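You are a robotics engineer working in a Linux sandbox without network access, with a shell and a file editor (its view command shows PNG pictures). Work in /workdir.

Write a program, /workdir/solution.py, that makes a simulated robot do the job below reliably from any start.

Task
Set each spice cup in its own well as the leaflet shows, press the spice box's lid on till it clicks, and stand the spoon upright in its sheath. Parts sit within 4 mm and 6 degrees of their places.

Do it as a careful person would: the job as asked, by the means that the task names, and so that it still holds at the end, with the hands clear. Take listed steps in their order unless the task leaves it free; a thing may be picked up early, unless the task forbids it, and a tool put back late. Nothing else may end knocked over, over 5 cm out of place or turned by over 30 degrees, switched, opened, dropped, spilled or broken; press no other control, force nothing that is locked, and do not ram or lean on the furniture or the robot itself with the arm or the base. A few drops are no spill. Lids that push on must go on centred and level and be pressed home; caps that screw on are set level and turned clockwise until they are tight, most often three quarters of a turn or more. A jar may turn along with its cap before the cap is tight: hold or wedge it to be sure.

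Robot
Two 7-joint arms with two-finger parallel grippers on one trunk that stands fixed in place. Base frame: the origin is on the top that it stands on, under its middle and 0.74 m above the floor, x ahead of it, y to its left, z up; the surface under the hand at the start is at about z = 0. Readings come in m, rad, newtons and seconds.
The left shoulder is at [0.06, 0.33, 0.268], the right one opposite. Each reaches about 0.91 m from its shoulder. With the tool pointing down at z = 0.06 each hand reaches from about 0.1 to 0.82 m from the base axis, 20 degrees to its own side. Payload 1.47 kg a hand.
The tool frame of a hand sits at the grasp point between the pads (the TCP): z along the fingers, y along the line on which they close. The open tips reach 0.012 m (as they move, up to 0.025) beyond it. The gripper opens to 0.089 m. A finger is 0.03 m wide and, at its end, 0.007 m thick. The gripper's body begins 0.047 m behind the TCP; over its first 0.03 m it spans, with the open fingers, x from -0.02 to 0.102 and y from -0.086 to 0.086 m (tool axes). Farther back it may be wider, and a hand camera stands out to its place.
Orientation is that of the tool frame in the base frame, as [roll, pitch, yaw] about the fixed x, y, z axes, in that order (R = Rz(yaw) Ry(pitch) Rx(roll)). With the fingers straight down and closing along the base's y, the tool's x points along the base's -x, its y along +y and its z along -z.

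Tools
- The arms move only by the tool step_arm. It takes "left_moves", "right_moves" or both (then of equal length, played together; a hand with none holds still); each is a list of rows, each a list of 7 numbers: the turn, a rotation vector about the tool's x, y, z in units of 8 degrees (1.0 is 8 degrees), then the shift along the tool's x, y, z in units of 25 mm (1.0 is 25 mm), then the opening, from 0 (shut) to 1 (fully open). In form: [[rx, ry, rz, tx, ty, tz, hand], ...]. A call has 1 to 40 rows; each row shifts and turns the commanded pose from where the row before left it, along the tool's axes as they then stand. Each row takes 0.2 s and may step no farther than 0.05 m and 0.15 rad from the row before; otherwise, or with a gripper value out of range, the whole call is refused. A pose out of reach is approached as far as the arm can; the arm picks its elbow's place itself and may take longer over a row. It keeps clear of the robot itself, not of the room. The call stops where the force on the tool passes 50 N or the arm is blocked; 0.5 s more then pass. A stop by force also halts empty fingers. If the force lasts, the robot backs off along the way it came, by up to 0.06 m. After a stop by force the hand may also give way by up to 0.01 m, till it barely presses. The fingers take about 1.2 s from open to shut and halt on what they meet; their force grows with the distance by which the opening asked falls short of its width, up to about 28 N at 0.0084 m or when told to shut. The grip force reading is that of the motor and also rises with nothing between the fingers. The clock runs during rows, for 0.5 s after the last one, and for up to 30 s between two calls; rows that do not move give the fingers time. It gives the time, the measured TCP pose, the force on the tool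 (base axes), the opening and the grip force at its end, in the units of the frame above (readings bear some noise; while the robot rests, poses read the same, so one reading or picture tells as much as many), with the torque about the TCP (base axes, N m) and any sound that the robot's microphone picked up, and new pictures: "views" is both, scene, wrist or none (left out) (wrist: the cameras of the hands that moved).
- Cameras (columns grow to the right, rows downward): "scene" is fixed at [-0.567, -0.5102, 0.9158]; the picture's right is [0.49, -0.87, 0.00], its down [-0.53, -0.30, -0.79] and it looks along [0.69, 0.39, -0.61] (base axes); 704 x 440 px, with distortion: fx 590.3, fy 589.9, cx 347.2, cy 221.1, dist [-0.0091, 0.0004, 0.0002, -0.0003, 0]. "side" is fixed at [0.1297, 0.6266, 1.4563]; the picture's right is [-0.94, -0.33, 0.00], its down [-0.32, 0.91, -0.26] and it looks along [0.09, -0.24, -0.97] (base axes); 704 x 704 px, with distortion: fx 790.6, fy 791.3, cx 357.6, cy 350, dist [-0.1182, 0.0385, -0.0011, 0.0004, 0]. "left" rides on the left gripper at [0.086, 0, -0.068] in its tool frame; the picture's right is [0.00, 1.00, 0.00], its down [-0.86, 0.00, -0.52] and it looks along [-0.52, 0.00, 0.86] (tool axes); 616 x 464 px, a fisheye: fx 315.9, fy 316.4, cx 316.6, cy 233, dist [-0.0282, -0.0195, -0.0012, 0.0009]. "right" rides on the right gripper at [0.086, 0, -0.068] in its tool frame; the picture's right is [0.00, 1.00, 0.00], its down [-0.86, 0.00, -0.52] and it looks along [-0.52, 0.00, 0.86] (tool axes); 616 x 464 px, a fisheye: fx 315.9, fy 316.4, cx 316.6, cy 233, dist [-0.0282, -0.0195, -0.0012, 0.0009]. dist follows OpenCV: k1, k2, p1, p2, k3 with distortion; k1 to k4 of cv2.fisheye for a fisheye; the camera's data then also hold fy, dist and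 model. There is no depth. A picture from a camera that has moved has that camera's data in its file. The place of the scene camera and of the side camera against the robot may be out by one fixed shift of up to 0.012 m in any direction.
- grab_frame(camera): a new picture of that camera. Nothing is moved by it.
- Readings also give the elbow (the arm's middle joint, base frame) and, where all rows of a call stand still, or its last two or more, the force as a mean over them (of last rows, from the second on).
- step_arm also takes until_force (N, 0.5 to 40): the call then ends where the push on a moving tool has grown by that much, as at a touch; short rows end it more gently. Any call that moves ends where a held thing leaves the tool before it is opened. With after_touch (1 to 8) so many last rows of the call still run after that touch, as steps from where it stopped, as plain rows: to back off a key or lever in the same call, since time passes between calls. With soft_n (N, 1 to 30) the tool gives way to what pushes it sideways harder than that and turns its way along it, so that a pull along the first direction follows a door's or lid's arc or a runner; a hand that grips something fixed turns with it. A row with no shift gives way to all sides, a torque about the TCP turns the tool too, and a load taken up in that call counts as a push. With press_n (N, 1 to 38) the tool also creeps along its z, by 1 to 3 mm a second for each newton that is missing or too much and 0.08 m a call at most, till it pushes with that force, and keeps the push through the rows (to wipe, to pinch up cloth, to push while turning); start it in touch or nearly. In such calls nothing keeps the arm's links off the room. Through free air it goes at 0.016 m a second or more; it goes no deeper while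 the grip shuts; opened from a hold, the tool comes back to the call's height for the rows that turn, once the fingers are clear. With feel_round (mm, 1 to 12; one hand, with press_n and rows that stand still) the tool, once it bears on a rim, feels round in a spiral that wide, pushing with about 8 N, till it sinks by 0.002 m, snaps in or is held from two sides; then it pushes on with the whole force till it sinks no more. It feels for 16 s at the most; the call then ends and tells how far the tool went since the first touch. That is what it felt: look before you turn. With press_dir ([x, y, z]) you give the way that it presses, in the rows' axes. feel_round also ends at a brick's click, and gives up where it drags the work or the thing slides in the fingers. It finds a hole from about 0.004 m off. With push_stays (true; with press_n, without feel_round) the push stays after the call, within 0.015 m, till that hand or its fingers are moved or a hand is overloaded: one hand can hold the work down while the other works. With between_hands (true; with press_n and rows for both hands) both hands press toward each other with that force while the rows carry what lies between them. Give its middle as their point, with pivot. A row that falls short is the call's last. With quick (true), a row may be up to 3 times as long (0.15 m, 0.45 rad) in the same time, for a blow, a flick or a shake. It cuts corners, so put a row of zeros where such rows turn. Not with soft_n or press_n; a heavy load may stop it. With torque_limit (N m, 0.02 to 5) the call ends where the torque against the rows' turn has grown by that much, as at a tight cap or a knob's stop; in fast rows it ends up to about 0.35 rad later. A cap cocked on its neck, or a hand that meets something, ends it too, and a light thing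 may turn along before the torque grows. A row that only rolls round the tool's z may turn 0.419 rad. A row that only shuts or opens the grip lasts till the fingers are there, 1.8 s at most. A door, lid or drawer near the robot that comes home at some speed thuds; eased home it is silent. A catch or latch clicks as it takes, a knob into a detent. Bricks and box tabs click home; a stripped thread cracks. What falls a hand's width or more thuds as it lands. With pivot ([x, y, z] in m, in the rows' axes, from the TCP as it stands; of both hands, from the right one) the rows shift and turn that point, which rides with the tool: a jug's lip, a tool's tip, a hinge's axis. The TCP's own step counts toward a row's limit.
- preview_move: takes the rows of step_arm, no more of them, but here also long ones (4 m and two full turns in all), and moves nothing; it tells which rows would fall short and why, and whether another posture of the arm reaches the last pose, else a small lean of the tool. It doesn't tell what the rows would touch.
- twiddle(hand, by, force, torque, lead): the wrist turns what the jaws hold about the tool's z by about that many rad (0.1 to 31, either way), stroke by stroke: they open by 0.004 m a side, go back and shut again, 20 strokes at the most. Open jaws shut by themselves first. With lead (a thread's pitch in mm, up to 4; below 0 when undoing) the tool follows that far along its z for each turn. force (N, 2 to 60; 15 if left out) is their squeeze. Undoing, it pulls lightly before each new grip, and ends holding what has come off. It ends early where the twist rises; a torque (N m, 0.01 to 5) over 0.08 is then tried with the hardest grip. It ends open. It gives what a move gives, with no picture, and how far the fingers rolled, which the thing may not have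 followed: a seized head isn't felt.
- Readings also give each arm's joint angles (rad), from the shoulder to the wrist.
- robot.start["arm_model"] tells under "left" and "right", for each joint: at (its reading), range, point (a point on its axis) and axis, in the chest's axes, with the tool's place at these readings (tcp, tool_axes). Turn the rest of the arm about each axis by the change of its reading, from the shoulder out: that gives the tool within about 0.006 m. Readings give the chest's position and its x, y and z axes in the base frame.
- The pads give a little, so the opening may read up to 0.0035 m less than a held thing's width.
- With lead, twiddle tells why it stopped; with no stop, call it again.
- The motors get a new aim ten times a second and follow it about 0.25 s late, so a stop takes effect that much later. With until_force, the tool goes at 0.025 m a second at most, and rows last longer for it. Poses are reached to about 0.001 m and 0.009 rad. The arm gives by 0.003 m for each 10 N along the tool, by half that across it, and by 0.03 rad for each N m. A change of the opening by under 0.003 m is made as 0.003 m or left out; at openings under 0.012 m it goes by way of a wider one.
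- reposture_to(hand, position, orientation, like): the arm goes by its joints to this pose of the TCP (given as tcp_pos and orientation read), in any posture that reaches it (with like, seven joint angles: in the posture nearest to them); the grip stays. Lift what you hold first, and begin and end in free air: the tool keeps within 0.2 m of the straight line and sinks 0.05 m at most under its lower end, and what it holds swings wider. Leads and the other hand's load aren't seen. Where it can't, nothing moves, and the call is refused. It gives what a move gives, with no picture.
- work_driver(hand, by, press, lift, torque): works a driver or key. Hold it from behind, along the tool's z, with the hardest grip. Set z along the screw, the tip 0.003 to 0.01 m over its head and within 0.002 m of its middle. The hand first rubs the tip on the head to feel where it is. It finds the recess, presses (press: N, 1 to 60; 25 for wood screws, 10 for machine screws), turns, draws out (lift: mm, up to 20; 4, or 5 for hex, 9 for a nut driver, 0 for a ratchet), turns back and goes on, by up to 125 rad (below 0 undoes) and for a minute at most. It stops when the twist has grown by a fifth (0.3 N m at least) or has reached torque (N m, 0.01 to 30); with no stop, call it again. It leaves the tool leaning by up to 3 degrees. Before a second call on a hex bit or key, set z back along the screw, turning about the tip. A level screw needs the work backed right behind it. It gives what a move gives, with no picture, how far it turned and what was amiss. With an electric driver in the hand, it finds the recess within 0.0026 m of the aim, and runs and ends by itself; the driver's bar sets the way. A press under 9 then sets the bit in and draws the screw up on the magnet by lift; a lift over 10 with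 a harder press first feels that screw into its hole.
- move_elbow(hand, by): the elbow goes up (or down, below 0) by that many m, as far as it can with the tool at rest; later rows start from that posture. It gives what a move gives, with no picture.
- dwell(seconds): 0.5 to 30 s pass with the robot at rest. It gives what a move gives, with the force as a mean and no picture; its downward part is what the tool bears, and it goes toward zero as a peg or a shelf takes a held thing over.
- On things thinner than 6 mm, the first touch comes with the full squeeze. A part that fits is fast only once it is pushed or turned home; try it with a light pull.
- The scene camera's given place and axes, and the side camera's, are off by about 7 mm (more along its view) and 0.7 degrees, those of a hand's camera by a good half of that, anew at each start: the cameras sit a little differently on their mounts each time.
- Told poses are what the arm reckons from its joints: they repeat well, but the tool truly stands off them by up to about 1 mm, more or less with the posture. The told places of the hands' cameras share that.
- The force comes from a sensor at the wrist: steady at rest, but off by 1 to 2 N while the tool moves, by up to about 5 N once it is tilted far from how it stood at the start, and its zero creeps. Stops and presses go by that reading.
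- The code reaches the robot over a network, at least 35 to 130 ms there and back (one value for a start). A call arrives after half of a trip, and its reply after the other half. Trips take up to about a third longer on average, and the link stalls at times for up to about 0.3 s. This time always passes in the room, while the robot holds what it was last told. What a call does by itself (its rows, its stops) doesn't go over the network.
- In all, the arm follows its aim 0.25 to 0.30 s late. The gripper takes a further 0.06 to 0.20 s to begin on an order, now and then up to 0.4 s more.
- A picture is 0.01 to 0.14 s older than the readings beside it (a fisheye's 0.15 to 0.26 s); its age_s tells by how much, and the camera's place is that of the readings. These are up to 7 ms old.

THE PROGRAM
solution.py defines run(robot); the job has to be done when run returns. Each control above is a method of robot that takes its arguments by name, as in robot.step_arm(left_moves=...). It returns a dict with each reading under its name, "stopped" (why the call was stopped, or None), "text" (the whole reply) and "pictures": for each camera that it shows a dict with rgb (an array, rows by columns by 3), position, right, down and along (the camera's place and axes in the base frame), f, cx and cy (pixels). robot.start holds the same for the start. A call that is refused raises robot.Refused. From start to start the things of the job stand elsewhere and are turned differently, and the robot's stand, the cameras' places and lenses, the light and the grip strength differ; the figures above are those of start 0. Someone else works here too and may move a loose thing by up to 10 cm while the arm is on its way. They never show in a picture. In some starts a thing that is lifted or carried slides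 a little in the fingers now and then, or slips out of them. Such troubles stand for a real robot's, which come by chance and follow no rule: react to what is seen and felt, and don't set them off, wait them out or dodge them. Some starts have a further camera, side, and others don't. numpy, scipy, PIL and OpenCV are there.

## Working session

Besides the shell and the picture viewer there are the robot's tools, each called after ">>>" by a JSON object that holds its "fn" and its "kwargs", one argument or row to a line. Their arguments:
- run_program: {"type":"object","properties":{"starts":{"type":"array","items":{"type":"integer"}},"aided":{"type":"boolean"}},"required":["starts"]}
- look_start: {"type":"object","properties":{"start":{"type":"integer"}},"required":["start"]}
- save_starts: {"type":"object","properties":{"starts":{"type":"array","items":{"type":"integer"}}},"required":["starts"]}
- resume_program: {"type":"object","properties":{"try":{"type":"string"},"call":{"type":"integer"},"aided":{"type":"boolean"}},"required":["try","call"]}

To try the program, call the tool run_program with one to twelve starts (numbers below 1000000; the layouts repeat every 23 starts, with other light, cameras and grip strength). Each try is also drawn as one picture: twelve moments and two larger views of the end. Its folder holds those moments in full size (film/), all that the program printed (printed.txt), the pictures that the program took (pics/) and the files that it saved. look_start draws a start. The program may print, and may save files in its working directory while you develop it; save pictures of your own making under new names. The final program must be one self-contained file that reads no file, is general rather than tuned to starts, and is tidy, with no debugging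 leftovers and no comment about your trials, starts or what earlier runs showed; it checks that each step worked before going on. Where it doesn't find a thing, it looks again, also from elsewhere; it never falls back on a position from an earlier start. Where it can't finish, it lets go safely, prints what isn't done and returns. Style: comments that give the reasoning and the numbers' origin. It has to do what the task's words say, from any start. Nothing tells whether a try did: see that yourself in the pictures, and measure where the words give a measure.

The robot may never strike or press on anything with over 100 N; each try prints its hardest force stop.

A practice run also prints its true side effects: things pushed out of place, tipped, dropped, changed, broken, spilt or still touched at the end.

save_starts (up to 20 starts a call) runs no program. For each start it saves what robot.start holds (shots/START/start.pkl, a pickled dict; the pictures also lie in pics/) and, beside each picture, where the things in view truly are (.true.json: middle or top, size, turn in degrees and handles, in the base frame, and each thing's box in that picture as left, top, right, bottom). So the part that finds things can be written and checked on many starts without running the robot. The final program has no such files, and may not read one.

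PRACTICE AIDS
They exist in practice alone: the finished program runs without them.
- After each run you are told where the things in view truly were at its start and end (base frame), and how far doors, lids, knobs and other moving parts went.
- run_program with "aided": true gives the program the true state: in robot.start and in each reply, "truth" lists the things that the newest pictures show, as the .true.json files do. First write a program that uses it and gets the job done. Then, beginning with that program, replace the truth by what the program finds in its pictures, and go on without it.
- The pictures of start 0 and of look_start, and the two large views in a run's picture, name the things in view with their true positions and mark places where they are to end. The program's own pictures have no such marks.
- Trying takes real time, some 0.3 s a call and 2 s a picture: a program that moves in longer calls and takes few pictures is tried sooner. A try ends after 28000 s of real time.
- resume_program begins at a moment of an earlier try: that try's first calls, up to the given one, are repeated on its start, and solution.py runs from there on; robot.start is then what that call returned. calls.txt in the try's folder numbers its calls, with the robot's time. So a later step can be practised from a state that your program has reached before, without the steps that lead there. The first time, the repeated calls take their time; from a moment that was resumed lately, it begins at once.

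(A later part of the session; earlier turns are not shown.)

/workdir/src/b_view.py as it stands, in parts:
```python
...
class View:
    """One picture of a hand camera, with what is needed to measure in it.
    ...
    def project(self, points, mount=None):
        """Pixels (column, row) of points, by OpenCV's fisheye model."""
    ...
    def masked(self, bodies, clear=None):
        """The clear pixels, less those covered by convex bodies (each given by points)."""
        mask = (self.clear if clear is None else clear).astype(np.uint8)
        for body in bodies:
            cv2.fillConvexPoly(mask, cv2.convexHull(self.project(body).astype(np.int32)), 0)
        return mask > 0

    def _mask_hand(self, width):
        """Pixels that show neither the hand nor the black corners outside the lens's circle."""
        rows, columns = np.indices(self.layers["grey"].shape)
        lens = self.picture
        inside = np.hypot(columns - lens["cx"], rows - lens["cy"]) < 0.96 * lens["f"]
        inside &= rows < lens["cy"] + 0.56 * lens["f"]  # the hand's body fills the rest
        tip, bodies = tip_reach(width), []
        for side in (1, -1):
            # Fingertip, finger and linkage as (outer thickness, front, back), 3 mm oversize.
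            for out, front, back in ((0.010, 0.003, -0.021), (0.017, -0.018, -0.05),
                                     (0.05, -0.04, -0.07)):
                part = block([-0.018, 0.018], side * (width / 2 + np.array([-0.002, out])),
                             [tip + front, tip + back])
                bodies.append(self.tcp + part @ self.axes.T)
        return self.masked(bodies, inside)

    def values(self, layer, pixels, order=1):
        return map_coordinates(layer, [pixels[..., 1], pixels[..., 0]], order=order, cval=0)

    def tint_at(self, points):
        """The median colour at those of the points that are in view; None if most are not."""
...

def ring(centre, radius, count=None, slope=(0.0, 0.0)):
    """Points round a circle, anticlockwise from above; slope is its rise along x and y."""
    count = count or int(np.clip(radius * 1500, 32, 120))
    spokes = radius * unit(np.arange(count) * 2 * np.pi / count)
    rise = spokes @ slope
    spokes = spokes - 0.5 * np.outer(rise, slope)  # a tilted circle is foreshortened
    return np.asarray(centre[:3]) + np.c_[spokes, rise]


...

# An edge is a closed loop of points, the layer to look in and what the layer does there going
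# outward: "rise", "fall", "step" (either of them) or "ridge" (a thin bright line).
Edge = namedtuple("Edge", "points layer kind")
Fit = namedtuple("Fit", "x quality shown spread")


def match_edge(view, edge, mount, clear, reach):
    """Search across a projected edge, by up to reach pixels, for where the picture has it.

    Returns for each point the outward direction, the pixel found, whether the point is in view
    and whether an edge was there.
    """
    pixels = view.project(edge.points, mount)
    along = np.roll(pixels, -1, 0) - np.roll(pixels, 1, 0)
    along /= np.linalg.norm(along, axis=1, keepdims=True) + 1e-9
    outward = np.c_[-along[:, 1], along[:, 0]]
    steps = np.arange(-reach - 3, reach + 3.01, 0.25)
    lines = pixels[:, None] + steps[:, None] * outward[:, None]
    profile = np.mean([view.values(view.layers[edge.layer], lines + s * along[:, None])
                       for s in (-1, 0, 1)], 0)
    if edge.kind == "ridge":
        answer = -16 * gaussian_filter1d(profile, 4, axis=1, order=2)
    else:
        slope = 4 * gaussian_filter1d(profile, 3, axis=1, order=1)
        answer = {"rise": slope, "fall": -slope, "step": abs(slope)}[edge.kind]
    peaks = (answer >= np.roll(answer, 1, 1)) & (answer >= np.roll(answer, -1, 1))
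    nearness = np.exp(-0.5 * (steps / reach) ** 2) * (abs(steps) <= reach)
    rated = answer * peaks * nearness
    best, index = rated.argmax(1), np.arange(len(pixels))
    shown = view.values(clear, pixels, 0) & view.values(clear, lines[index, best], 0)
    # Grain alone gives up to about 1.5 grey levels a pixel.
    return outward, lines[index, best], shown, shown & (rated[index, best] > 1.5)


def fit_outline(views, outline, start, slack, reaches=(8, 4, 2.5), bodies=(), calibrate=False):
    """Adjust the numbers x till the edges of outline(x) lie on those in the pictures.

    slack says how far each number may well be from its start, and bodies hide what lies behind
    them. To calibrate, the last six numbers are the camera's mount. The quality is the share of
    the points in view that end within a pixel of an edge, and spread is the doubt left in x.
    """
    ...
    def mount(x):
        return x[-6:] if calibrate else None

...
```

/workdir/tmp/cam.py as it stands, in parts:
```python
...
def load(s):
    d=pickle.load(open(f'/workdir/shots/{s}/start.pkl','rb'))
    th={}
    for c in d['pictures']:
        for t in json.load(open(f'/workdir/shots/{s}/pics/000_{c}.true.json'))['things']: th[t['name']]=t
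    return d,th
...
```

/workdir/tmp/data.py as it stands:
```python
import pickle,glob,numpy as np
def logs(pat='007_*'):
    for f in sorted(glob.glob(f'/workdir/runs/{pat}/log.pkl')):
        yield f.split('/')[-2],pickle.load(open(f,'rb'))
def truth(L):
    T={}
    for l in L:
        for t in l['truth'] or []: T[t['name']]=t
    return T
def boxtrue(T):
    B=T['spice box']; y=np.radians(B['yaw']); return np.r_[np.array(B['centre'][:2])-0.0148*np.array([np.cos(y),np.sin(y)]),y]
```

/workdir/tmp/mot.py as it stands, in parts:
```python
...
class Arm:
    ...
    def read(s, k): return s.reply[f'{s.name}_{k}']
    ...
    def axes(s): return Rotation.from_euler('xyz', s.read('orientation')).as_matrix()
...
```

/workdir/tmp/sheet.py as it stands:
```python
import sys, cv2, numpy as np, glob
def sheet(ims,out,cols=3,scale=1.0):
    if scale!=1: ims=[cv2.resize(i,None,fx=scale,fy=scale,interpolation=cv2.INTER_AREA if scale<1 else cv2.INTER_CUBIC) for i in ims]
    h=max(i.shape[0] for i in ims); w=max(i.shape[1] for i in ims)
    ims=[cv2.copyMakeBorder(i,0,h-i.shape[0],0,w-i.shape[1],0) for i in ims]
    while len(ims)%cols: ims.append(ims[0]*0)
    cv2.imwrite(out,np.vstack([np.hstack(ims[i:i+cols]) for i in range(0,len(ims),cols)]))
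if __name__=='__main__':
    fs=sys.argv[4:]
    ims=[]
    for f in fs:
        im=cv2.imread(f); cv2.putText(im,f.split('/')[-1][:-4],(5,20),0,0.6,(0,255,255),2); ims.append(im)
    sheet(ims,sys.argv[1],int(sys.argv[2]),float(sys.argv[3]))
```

```bash
cd /workdir && cut -c1-170 runs/008_start0/printed.txt; cat runs/008_start0/calls.txt | cut -c1-120 | head -12; ls runs/008_start0
```

```text
go [ 0.7  1.3 -0.7  3.   1.   1.6]
 still [ 0.7  1.2 -0.6  3.   1.   1.6]
 still [ 0.7  1.2 -0.6  3.   1.   1.6]
 again [ 0.6 -0.5 -0.9  3.  -2.  -6.6]
 again [-0.5 -0.3  1.3 -8.   2.   1.6]
 again [ 0.5  0.2 -1.2  2.   1.   1.6]
 down [0.3 0.5 0.4 2.  1.  1.6] None
go [-0.6  0.   0.2  2.   0.   3.6]
 still [-0.3 -0.3  0.3 -2.  -0.   3.6]
 still [-0.3 -0.3  0.3 -2.  -0.   3.6]
 again [-0.3 -0.3  0.3 -2.  -0.   3.6]
 again [ 0.5  0.2 -0.9 -1.  -0.  -5.6]
 again [ 0.3  0.2  0.4  8.  -0.   3.6]
 down [ 0.2  0.4  0.  -1.  -2.  -4.6] None
go [-0.4 -0.3  0.6 -4.  -0.   3.6]
 still [-0.4  0.1  0.7 -1.   0.   1.6]
 still [-0.4  0.1  0.7 -1.   0.   1.6]
 again [-0.4  0.1  0.7 -1.   0.   1.6]
 again [ 0.4 -0.5 -0.7 -0.   3.  -5.6]
 again [-0.2  0.4  0.5  0.  -0.   1.6]
 down [ 0.3  0.2 -1.1  0.  -0.   3.6] None
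{'stopped': None, 'text': 'every row is in reach', 'every row is in reach': '', 'truth': [{'name': 'spice box', 'centre': [0.391, 0.18, 0.02], 'size': [0.235, 0.206, 0.04
{'stopped': None, 'text': "left hand would fall short: row 2 (row 2: the arm would meet the robot's body; short by 0.031 m and 0.122 rad; no clear posture reaches the las
['stopped', 'text', 'time', 'left_tcp_pos', 'left_orientation', 'left_force', 'left_torque', 'left_grip_width', 'left_gripper_force', 'left_joint angles', 'left_elbow', '
1 0.8 s step_arm
2 5.6 s step_arm
3 6.7 s reposture_to
4 10.5 s step_arm
5 12.1 s step_arm
6 12.9 s step_arm
7 13.7 s step_arm
8 14.5 s step_arm
9 15.3 s step_arm
10 17.9 s step_arm
11 20.5 s step_arm
12 21.3 s step_arm
calls.txt
film
film.png
pics
printed.txt
solution.py
```

```bash
cd /workdir
cat > src/a_head.py <<'E'
"""Fill the spice box as its leaflet shows, press its lid on and stand the spoon in its sheath.

The hand cameras find everything. Their mounts are first calibrated on the box, and each part is
then measured again just before it is taken, while it is held and after it is let go, by fitting
its known shape to the picture. Lengths are in m and angles in rad, in the base frame. A part's
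place is six numbers: the middle of its foot, its turn, and its tilts about x and y.
"""
from collections import namedtuple

import cv2
import numpy as np
from scipy.ndimage import distance_transform_edt, gaussian_filter1d, map_coordinates, maximum_filter
from scipy.optimize import least_squares, linear_sum_assignment, minimize
from scipy.spatial.transform import Rotation

DEG = np.pi / 180

# The leaflet's steps in their order. Well 0 is the one next to the sheath and the others follow
# anticlockwise, as in its picture "from above"; None is the middle well.
WELLS = {"salt": None, "chilli": 1, "turmeric": 0, "mustard seed": 3, "cardamom": 2,
         "cumin": 5, "coriander": 4}

# Colours as log(red/green), log(blue/green) and log brightness, each less that of the table top
# in the same picture, which cancels the camera's exposure and colour cast.
SPICE_TINTS = {"salt": (0.24, 0.12, 0.78), "chilli": (1.2, 0.02, -0.12),
               "turmeric": (0.55, -1.0, 0.41), "mustard seed": (0.33, 0.11, -0.58),
               "cardamom": (0.03, -0.49, 0.19), "cumin": (0.52, -0.19, -0.15),
               "coriander": (0.35, -0.19, 0.5)}
WOOD_TINT = (0.55, -0.26)
GREY_TINT = np.array([0.22, 0.13])

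# Sizes of the parts, measured in calibrated pictures and by touch.
CUP_R, CUP_H, CUP_RIM_R = 0.026, 0.042, 0.0253
WELL_PITCH, WELL_R, WELL_TOP = 0.064, 0.0279, 0.022
BOX_R, RIM_R, RIM_TOP = 0.103, 0.0976, 0.0305
SHEATH_OUT, SHEATH_R, SHEATH_HOLE_R, SHEATH_TOP = 0.121, 0.011, 0.0081, 0.0405
FLOOR = 0.004  # of the wells, the sheath and the hole in the spoon's stand
LID_R, LID_RING, LID_H, KNOB_R, KNOB_TOP = 0.105, (0.0877, 0.1026), 0.0317, 0.014, 0.054
LID_REST = 0.0235  # height of its foot when it lies loose on the box; it clicks 1.5 mm lower
STAND_HALF, STAND_H = 0.0217, 0.028
HANDLE_R, HANDLE_L, SPOON_L = 0.0045, 0.0775, 0.101
BOWL_HALF_W, BOWL_HALF_L, BOWL_FACE, BOWL_DEPTH = 0.0093, 0.012, -0.002, 0.0055

# The hand. The fingers swing on a linkage, so their tips pass the TCP by more as they close.
FULL_OPENING = 0.089
TIP_BY_WIDTH = ([0.0, 0.022, 0.053, 0.067, 0.089], [0.0245, 0.025, 0.0226, 0.0196, 0.0125])
FINGER_HALF, FINGER_THICK = 0.015, 0.007


class Setback(Exception):
    """A step went amiss in a way that a new try may mend."""


def unit(angle):
    return np.stack([np.cos(angle), np.sin(angle)], -1)


def wrap(angle):
    return (angle + np.pi) % (2 * np.pi) - np.pi


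def distance(a, b):
    """Distance on the table's plane."""
    return np.linalg.norm(np.asarray(a)[..., :2] - np.asarray(b)[..., :2], axis=-1)


def tip_reach(width):
    return float(np.interp(width, *TIP_BY_WIDTH))


def upright(centre, height=0.0, turn=0.0):
    return np.array([*centre[:2], height, turn, 0.0, 0.0])


def frame(place):
    """The origin and the axes of a part at that place."""
    return place[:3], Rotation.from_euler("zxy", place[3:6]).as_matrix()


def put(points, origin, axes):
    return origin + points @ axes.T


def well_centre(box, well):
    """The box's turn is the direction of its sheath."""
    return box[:2] + (0 if well is None else WELL_PITCH * unit(box[3] + well * 60 * DEG))


def sheath_centre(box):
    return box[:2] + SHEATH_OUT * unit(box[3])


def ring(radius, height, centre=(0.0, 0.0), count=None):
    """Points round a level circle, anticlockwise from above."""
    count = count or int(np.clip(radius * 1800, 32, 120))
    spokes = radius * unit(np.arange(count) * 2 * np.pi / count)
    return np.c_[centre[:2] + spokes, np.full(count, height)]


def disc(radius, height, centre=(0.0, 0.0)):
    return np.vstack([ring(radius * part, height, centre, 12) for part in (0.35, 0.7, 1.0)])


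def cylinder(radius, bottom, top, centre=(0.0, 0.0)):
    return np.vstack([ring(radius, height, centre, 16) for height in (bottom, top)])


def block(xs, ys, zs):
    """Points throughout a block, as the grid of the given coordinates."""
    return np.stack(np.meshgrid(xs, ys, zs), -1).reshape(-1, 3)
E
python - <<'E'
s=open('/workdir/src/b_view.py').read()
s=s[:s.index("def ring(centre")]
s=s.replace("bodies.append(self.tcp + part @ self.axes.T)","bodies.append(put(part, self.tcp, self.axes))")
s+='''# An edge is a closed loop of points, the layer to look in and what the layer does there going
# outward: "rise", "fall", "step" (either of them) or "ridge" (a thin bright line).
Edge = namedtuple("Edge", "points layer kind")
Fit = namedtuple("Fit", "x quality shown")


def match_edge(view, edge, pixels, clear, reach):
    """Search across a projected edge, by up to reach pixels, for where the picture has it.

    Returns for each point the outward direction, the pixel found, whether the point is in view
    and whether an edge was there.
    """
    along = np.roll(pixels, -1, 0) - np.roll(pixels, 1, 0)
    along /= np.linalg.norm(along, axis=1, keepdims=True) + 1e-9
    outward = np.c_[-along[:, 1], along[:, 0]]
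    steps = np.arange(-reach - 3, reach + 3.01, 0.25)
    lines = pixels[:, None] + steps[:, None] * outward[:, None]
    profile = np.mean([view.values(view.layers[edge.layer], lines + s * along[:, None])
                       for s in (-1, 0, 1)], 0)
    if edge.kind == "ridge":
        answer = -16 * gaussian_filter1d(profile, 4, axis=1, order=2)
    else:
        slope = 4 * gaussian_filter1d(profile, 3, axis=1, order=1)
        answer = {"rise": slope, "fall": -slope, "step": abs(slope)}[edge.kind]
    peaks = (answer >= np.roll(answer, 1, 1)) & (answer >= np.roll(answer, -1, 1))
    nearness = np.exp(-0.5 * (steps / reach) ** 2) * (abs(steps) <= reach)
    rated = answer * peaks * nearness
    best, index = rated.argmax(1), np.arange(len(pixels))
    shown = view.values(clear, pixels, 0) & view.values(clear, lines[index, best], 0)
    # Grain alone gives up to about 1.5 grey levels a pixel.
    return outward, lines[index, best], shown, shown & (rated[index, best] > 1.5)


def fit_edges(views, edges, start, slack, place=frame, hidden=(), reaches=(8, 4, 2.5)):
    """Adjust the numbers x till a part's edges, put at place(x), lie on those in the pictures.

    slack says how far each number may well be from its start, 0 to keep it. Six more numbers, if
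    there are any, are the camera's mount. What lies behind the hidden bodies is left out. The
    quality is the share of the points in view that end within a pixel of an edge.
    """
    start, slack = np.array(start, float), np.array(slack, float)
    scale = np.diag(slack)[slack > 0]
    masks = [view.masked(hidden) for view in views]
    points = np.vstack([edge.points for edge in edges])
    ends = np.cumsum([len(edge.points) for edge in edges])[:-1]

    def drawn(y):
        x = start + y @ scale
        placed = put(points, *place(x))
        return [view.project(placed, x[6:] if len(x) > 6 else None) for view in views]

    def misses(y, matches):
        return np.concatenate([((pixels - found) * outward).sum(1)[hit]
                               for pixels, (outward, found, _, hit) in zip(drawn(y), matches)])

    def terms(y, matches, noise):
        return np.r_[misses(y, matches) / noise, y]

    y = np.zeros(len(scale))
    for reach in reaches:
        matches = []
        for view, mask, pixels in zip(views, masks, drawn(y)):
            found = [match_edge(view, edge, loop, mask, reach)
                     for edge, loop in zip(edges, np.split(pixels, ends))]
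            matches.append([np.concatenate(column) for column in zip(*found)])
        y = least_squares(terms, y, args=(matches, max(0.4, reach / 6)), loss="cauchy",
                          xtol=1e-4, ftol=1e-4, max_nfev=25).x
    shown = np.concatenate([match[2] for match in matches])
    quality = (abs(misses(y, matches)) < 1).sum() / max(shown.sum(), 1)
    return Fit(start + y @ scale, quality, shown.mean())


def fit_wood(views, bodies, start, slack, place=frame):
    """As fit_edges, but moves convex bodies to cover as much wood and as little else as they can.

    The quality is the share of wood in what they cover, less that in the fringe round it.
    """
    start, slack = np.array(start, float), np.array(slack, float)
    scale = np.diag(slack)[slack > 0]

    def covers(y):
        placed = place(start + y @ scale)
        for view in views:
            cover = np.zeros(view.clear.shape, np.uint8)
            for body in bodies:
                corners = (16 * view.project(put(body, *placed))).astype(np.int32)
                cv2.fillConvexPoly(cover, cv2.convexHull(corners), 1, shift=4)
            yield view.layers["wood"], cover

    def misfit(y):
        gain = sum(cv2.mean(wood, cover)[0] * cv2.countNonZero(cover) for wood, cover in covers(y))
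        return 10 * y @ y - gain  # going as far as the slack costs as much as ten pixels

    y = np.zeros(len(scale))
    for size in (1.0, 0.25):
        simplex = np.vstack([y, y + size * np.eye(len(y))])
        y = minimize(misfit, y, method="Nelder-Mead",
                     options={"initial_simplex": simplex, "xatol": 0.01, "fatol": 1}).x
    inside, outside = [], []
    for wood, cover in covers(y):
        inside.extend(wood[cover > 0] > 0)
        outside.extend(wood[cv2.dilate(cover, np.ones((9, 9))) > cv2.dilate(cover, None)] > 0)
    quality = np.mean(inside) - np.mean(outside) if inside and outside else 0.0
    return Fit(start + y @ scale, quality, 1.0)


def round_patches(view, height, inner, outer, cell):
    """Places, best first, where a band of radii (inner) is no table but a wider band (outer) is.

    The picture is laid flat on the plane at that height first, so that circles there are round.
    """
    eye = view.eye
    span = 1.6 * (eye[2] - height)  # out to 58 degrees off the vertical; flatter views smear
    ticks = np.arange(-span, span, cell)
    grid = np.stack(np.meshgrid(eye[0] + ticks, eye[1] + ticks, indexing="ij"), -1)
    pixels = view.project(np.dstack([grid, np.full(grid.shape[:2], height)]))
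    shown = view.values(view.clear, pixels, 0).astype(np.float32)
    table = view.values(view.layers["table"], pixels) * shown
    size = int(outer[1] / cell)
    radius = cell * np.hypot(*np.mgrid[-size:size + 1, -size:size + 1])

    def share(band):
        kernel = ((radius >= band[0]) & (radius <= band[1])).astype(np.float32)
        part, whole = (cv2.filter2D(layer, -1, kernel / kernel.sum(), borderType=0)
                       for layer in (table, shown))
        return part / np.maximum(whole, 1e-3), whole

    (within, seen), (around, _) = share(inner), share(outer)
    score = (around - within) * (seen > 0.55) * (distance(grid, eye) < span)
    peaks = (score == maximum_filter(score, size)) & (score > 0.25)
    return grid[peaks][np.argsort(-score[peaks])]
'''
open('/workdir/src/b_view.py','w').write(s)
E
cat > src/c_find.py <<'E'

# --------------------------------------------------------------------------- finding the parts

CUP_EDGES = [Edge(ring(CUP_RIM_R, CUP_H), "white", "ridge")]
LID_EDGES = [Edge(ring(radius, LID_H), "white", kind)
             for radius, kind in zip(LID_RING, ("rise", "fall"))]
SHEATH_EDGE = Edge(ring(SHEATH_HOLE_R, SHEATH_TOP, (SHEATH_OUT, 0.0)), "grey", "rise")
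STAND_BODY = block(*[[-STAND_HALF, STAND_HALF]] * 2, [0.0, STAND_H])
# The handle, and the bowl as half an ellipsoid whose back is toward the spoon's y.
SPOON_BODIES = [cylinder(HANDLE_R, 0.0, HANDLE_L),
                np.vstack([ring(np.cos(rise), np.sin(rise), count=16) for rise in (0, 0.5, 1, 1.4)])
                [:, [0, 2, 1]] * [BOWL_HALF_W, BOWL_DEPTH, BOWL_HALF_L]
                + [0.0, BOWL_FACE, SPOON_L - BOWL_HALF_L]]

SLIDES = [0.01, 0.01, 0, 0, 0, 0]  # the slack of a round thing that stands on the table
SLIDES_AND_TURNS = [0.01, 0.01, 0, 0.1, 0, 0]


def best_fit(fits, quality, shown=0.5):
    good = [fit for fit in fits if fit.quality > quality and fit.shown > shown]
    return max(good, key=lambda fit: fit.quality * fit.shown, default=None)


def fit_box(views, box, filled=(), hidden=(), calibrate=False):
    """Fit the box by its rim, its sheath and its empty wells; to calibrate, the mount too."""
    edges = [Edge(ring(WELL_R, WELL_TOP, well_centre(np.zeros(6), well)), "grey", "step")
             for well in WELLS.values() if well not in filled]
    edges += [Edge(ring(RIM_R, RIM_TOP), "white", "ridge"), SHEATH_EDGE]
    hidden = [*hidden, *(cylinder(CUP_R + 0.003, WELL_TOP, FLOOR + CUP_H, well_centre(box, well))
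                         for well in filled)]
    if not calibrate:
        return fit_edges(views, edges, box, SLIDES_AND_TURNS, hidden=hidden)
    # A hand's camera sits about 4 mm and 0.4 degrees off its told place.
    return fit_edges(views, edges, [*box, *views[0].mount],
                     SLIDES_AND_TURNS + [0.004] * 3 + [0.4 * DEG] * 3,
                     hidden=hidden, reaches=(12, 8, 4, 2.5))


def spot_box(view, filled=(), hidden=()):
    """Search the picture for a disc of the box's size with the black sheath at its side."""
    fits = []
    for centre in round_patches(view, RIM_TOP, (0.05, 0.095), (0.108, 0.125), 0.004)[:3]:
        # Its height is left free to take up the error of a camera that is not calibrated yet.
        rim = fit_edges([view], [Edge(ring(BOX_R - 0.001, RIM_TOP - 0.004), "white", "fall")],
                        upright(centre), [0.01] * 3 + [0] * 3, hidden=hidden, reaches=(20, 10, 5)).x
        turns = np.arange(0, 360, 2) * DEG
        tints = [view.tint_at(disc(0.8 * SHEATH_R, rim[2] + 0.9 * SHEATH_TOP, spot))
                 for spot in rim[:2] + SHEATH_OUT * unit(turns)]
        light = np.array([np.nan if tint is None else tint[2] for tint in tints])
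        # The sheath has under two thirds of the brightness of the table 12 degrees to each side.
        dark = np.nan_to_num(np.minimum(np.roll(light, 6), np.roll(light, -6)) - light)
        for turn in turns[(dark == maximum_filter(dark, 21, mode="wrap")) & (dark > 0.4)]:
            fit = fit_box([view], upright(rim, turn=turn), filled, hidden, calibrate=True)
            if abs(fit.x[3] - turn) < 8 * DEG:
                fits.append(fit._replace(x=fit.x[:6]))
    return best_fit(fits, 0.68)


def spice_gap(tint, name):
    """How far a colour is from that of a spice.

    Brightness counts less, as it changes with shade, and so does the last of a vivid colour's
    weakest channel, which is mostly grain and glare.
    """
    tint, usual = (np.clip(each, -0.8, 0.9) for each in (tint, SPICE_TINTS[name]))
    return np.linalg.norm((tint - usual) * [1, 1, 0.4])


def spice_tint(view, cup):
    return view.tint_at(put(disc(0.6 * CUP_R, CUP_H - 0.002), *frame(cup)))


def spot_cups(view):
    """The cups that stand on the table, each as its place and the colour of its spice."""
    cups = []
    for centre in round_patches(view, CUP_H, (0, 0.022), (0.03, 0.04), 0.002):
        tint = spice_tint(view, upright(centre))
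        if tint is not None and min(spice_gap(tint, name) for name in WELLS) < 0.4:
            fit = fit_edges([view], CUP_EDGES, upright(centre), SLIDES, reaches=(6, 3, 2.5))
            tint = spice_tint(view, fit.x)
            # Other round things match a rim along three quarters of it at the most.
            if fit.quality > 0.8 and fit.shown > 0.6 and tint is not None:
                cups.append((fit.x, tint))
    return cups


def spot_lid(view):
    centres = round_patches(view, LID_H, LID_RING, (0.108, 0.125), 0.004)[:3]
    # The box, which is as big, matches half of these edges at the most.
    return best_fit([fit_edges([view], LID_EDGES, upright(at), SLIDES) for at in centres], 0.65)


def fit_stand(views, stand):
    """Fit the stand with the spoon in it, whose bowl may face any of its four sides."""
    bodies = [STAND_BODY, *(body + [0, 0, FLOOR] for body in SPOON_BODIES)]
    stand = fit_wood(views, bodies, stand, [0.005, 0.005, 0, 0.4, 0, 0]).x
    fits = [fit_wood(views, bodies, upright(stand, turn=stand[3] + quarter * np.pi / 2),
                     [0.001, 0.001, 0, 0.03, 0, 0]) for quarter in range(4)]
    return max(fits, key=lambda fit: fit.quality)


def spot_stand(view):
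    fits = []
    for centre in round_patches(view, STAND_H, (0, 0.02), (0.035, 0.045), 0.002):
        tint = view.tint_at(disc(0.7 * STAND_HALF, STAND_H, centre))
        if tint is not None and np.linalg.norm(tint[:2] - WOOD_TINT) < 0.25:
            fits.append(fit_stand([view], upright(centre)))
    return best_fit(fits, 0.8)
E
cd tmp; cat > lib.py <<'E'
import sys,pickle,glob,numpy as np,cv2
from data import *
from sheet import sheet
np.set_printoptions(precision=4,suppress=True,linewidth=200)
for f in sorted(glob.glob('/workdir/src/[a-z]_*.py')): exec(compile(open(f).read(),f,'exec'))
def mkview(l,mount):
    h=l['cam']; s=l['state']
    return View(l['pic'],mount,np.array(s[h+'_tcp_pos']),Rotation.from_euler('xyz',s[h+'_orientation']).as_matrix(),s[h+'_grip_width'])
def draw(v,edges,placed=None,scale=2,im=None,col=(0,0,255)):
    if im is None: im=cv2.resize(np.ascontiguousarray(v.picture['rgb'][:,:,::-1]),None,fx=scale,fy=scale,interpolation=cv2.INTER_CUBIC)
    for e in edges:
        p=e.points if hasattr(e,'points') else e
        for u in v.project(put(p,*placed) if placed else p): cv2.circle(im,tuple(np.round((u+0.5)*scale-0.5).astype(int)),1,col,-1)
    return im
E
cat > t9.py <<'E'
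from lib import *
import time
M=pickle.load(open('mounts.pkl','rb'))
for name,L in logs():
    T=truth(L); t=T['spoon stand']; s=name[-2:]; t0=time.time()
    for i,l in enumerate(L):
        if l['tag'] not in ('survey','spoon','lid') or l['cam']=='right': continue
        v=mkview(l,M[name,'left']); 
        for centre in round_patches(v, STAND_H, (0, 0.02), (0.035, 0.045), 0.002):
            tint = v.tint_at(disc(0.7 * STAND_HALF, STAND_H, centre))
            if tint is not None and np.linalg.norm(tint[:2] - WOOD_TINT) < 0.25:
                f=fit_stand([v],upright(centre)); e=distance(f.x,t['centre'])
                if e<.02: s+=f" {l['tag'][:2]}:{e*1e3:.0f}/{wrap(f.x[3]-t['yaw']*DEG)/DEG:.0f}/q{f.quality*100:.0f}"
                elif f.quality>.68: s+=f" X{f.quality*100:.0f}"
    f=fit_stand([mkview(l,M[name,'left']) for l in L if l['tag']=='spoon'],upright(np.array(t['centre'])+.003))
    print(s,'| both',round(wrap(f.x[3]-t['yaw']*DEG)/DEG),round(time.time()-t0))
E
python t9.py
```

```text
46 su:1/0/q100 su:1/1/q100 su:1/1/q99 su:1/-89/q100 su:1/-0/q100 su:1/1/q100 su:3/-179/q95 su:3/179/q92 su:8/-175/q90 X85 X86 X86 X86 X86 X86 X86 X86 X86 X86 X86 X86 X86 X86 X86 X86 X86 X86 X86 X86 X86 X86 X86 X86 X86 X85 li:2/-0/q95 li:13/170/q67 sp:1/-0/q95 sp:1/0/q98 | both 0 10
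47 su:2/-179/q96 su:2/-179/q93 su:16/176/q73 li:1/1/q96 li:1/-2/q95 sp:1/-0/q96 sp:1/0/q98 | both 0 10
48 su:2/-1/q98 su:2/1/q97 su:1/179/q93 su:1/0/q95 su:5/90/q94 li:0/0/q95 sp:1/-0/q98 sp:1/0/q98 | both 0 9
49 su:0/-3/q98 su:1/180/q98 X74 X74 X74 X74 X74 X74 X74 X74 X74 X74 X74 X74 X74 X74 X74 X74 X74 X74 X73 X74 X74 X74 su:3/-3/q93 X80 X81 X80 X78 X81 X81 X81 X81 X80 X81 X80 X81 X81 X80 X81 X81 X81 X79 X78 X79 X79 X80 X80 X80 X79 X80 X80 X80 sp:0/0/q99 sp:0/0/q99 | both 0 13
50 su:3/89/q98 su:3/89/q98 su:3/91/q98 su:3/90/q98 su:3/-0/q98 su:3/91/q98 su:1/3/q91 su:13/8/q76 X74 X74 X74 X74 X74 X74 X74 X74 X73 X74 X74 X74 X74 X74 X74 X74 X74 X74 X74 X74 X74 X74 X73 X74 X73 X73 li:3/178/q92 sp:2/180/q95 sp:2/180/q95 sp:2/180/q95 sp:2/0/q98 | both 0 13
51 su:3/-1/q98 su:0/-180/q97 su:14/3/q80 li:1/179/q97 sp:2/-0/q95 sp:2/-1/q96 sp:2/-0/q95 sp:1/0/q99 | both 0 19
52 su:2/-1/q98 su:0/2/q97 su:7/1/q88 X74 X74 X74 X73 X74 X74 X74 X74 X74 X73 X74 X74 X74 X74 X74 X74 X74 X73 X74 X74 X74 X74 X74 X74 X74 X74 X74 sp:1/-0/q98 sp:1/-0/q98 | both 0 8
53 su:0/178/q99 su:1/178/q99 su:1/178/q99 su:1/178/q99 su:0/178/q99 su:1/178/q99 su:1/178/q99 su:2/-180/q95 X70 X70 X70 X70 X69 X70 X70 X70 X70 X70 X70 X70 X70 X70 X70 X70 X69 X70 X70 X70 X70 X70 X70 su:2/80/q91 X77 X77 X77 X77 X77 X77 X77 X77 X77 X77 X77 X77 X77 X77 X77 X77 X77 X77 X77 X77 X77 X77 X77 X77 X77 X77 X82 X83 X82 X82 X82 X82 X82 X82 X82 X82 X82 X82 X84 X82 X82 X82 X82 X83 X82 X83 X83 X83 X82 X82 X82 X83 li:1/91/q95 sp:1/1/q99 sp:0/-0/q98 | both 0 15
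```

```bash
cd /workdir && python - <<'E'
s=open('/workdir/src/b_view.py').read()
s=s.replace('''    peaks = (score == maximum_filter(score, size)) & (score > 0.25)
''','''    score = cv2.GaussianBlur(score, (0, 0), 1.5)  # so that a flat peak has one highest cell
    peaks = (score == maximum_filter(score, 2 * size)) & (score > 0.25)
''')
open('/workdir/src/b_view.py','w').write(s)
E
cd tmp; cat > t9.py <<'E'
from lib import *
import time
M=pickle.load(open('mounts.pkl','rb'))
for name,L in logs():
    T=truth(L); t=T['spoon stand']; s=name[-2:]; t0=time.time()
    for i,l in enumerate(L):
        if l['tag'] in ('leaflet',): continue
        v=mkview(l,M[name,l['cam']]); 
        for centre in round_patches(v, STAND_H, (0, 0.02), (0.035, 0.045), 0.002):
            tint = v.tint_at(disc(0.7 * STAND_HALF, STAND_H, centre))
            if tint is not None and np.linalg.norm(tint[:2] - WOOD_TINT) < 0.25:
                f=fit_stand([v],upright(centre)); e=distance(f.x,t['centre'])
                if e<.02: s+=f" {l['tag'][:2]}:{e*1e3:.0f}/q{f.quality*100:.0f}"
                elif f.quality>.75: s+=f" X{f.quality*100:.0f}"+min(T,key=lambda n:distance(T[n]['centre'],f.x))[:5]+str(f.x[:2].round(2))
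    print(s,round(time.time()-t0))
E
python t9.py
```

```text
46 su:1/q99 su:3/q95 su:3/q92 su:7/q90 X86coria[0.25 0.01] cu:2/q97 li:2/q95 sp:2/q96 sp:1/q98 6
47 su:2/q96 su:2/q93 su:11/q81 bo:8/q85 cu:2/q93 cu:1/q97 li:1/q96 sp:1/q96 sp:1/q98 6
48 X86cumin[0.11 0.11] bo:5/q93 su:2/q98 su:2/q96 su:1/q93 su:2/q96 su:5/q93 bo:2/q94 cu:2/q94 li:0/q95 sp:1/q98 sp:1/q98 6
49 X82cumin[ 0.3  -0.01] X81coria[0.1  0.15] su:0/q98 su:1/q98 su:4/q92 X81cumin[ 0.31 -0.01] cu:1/q98 sp:0/q99 sp:0/q99 7
50 X79coria[0.12 0.16] su:3/q98 su:0/q92 su:16/q71 cu:10/q80 cu:2/q97 li:3/q92 sp:2/q95 sp:2/q98 6
51 su:3/q98 su:0/q97 su:13/q81 bo:10/q83 cu:2/q99 li:1/q97 sp:2/q96 sp:1/q99 7
52 X87cumin[0.15 0.09] X89coria[0.11 0.22] su:2/q98 su:0/q97 su:8/q86 sp:1/q98 sp:1/q98 6
53 X77coria[ 0.28 -0.02] X84cumin[0.13 0.02] su:0/q99 su:1/q96 su:6/q85 X77cumin[0.12 0.03] X82coria[ 0.29 -0.01] cu:1/q98 li:0/q94 sp:1/q99 sp:1/q98 5
```

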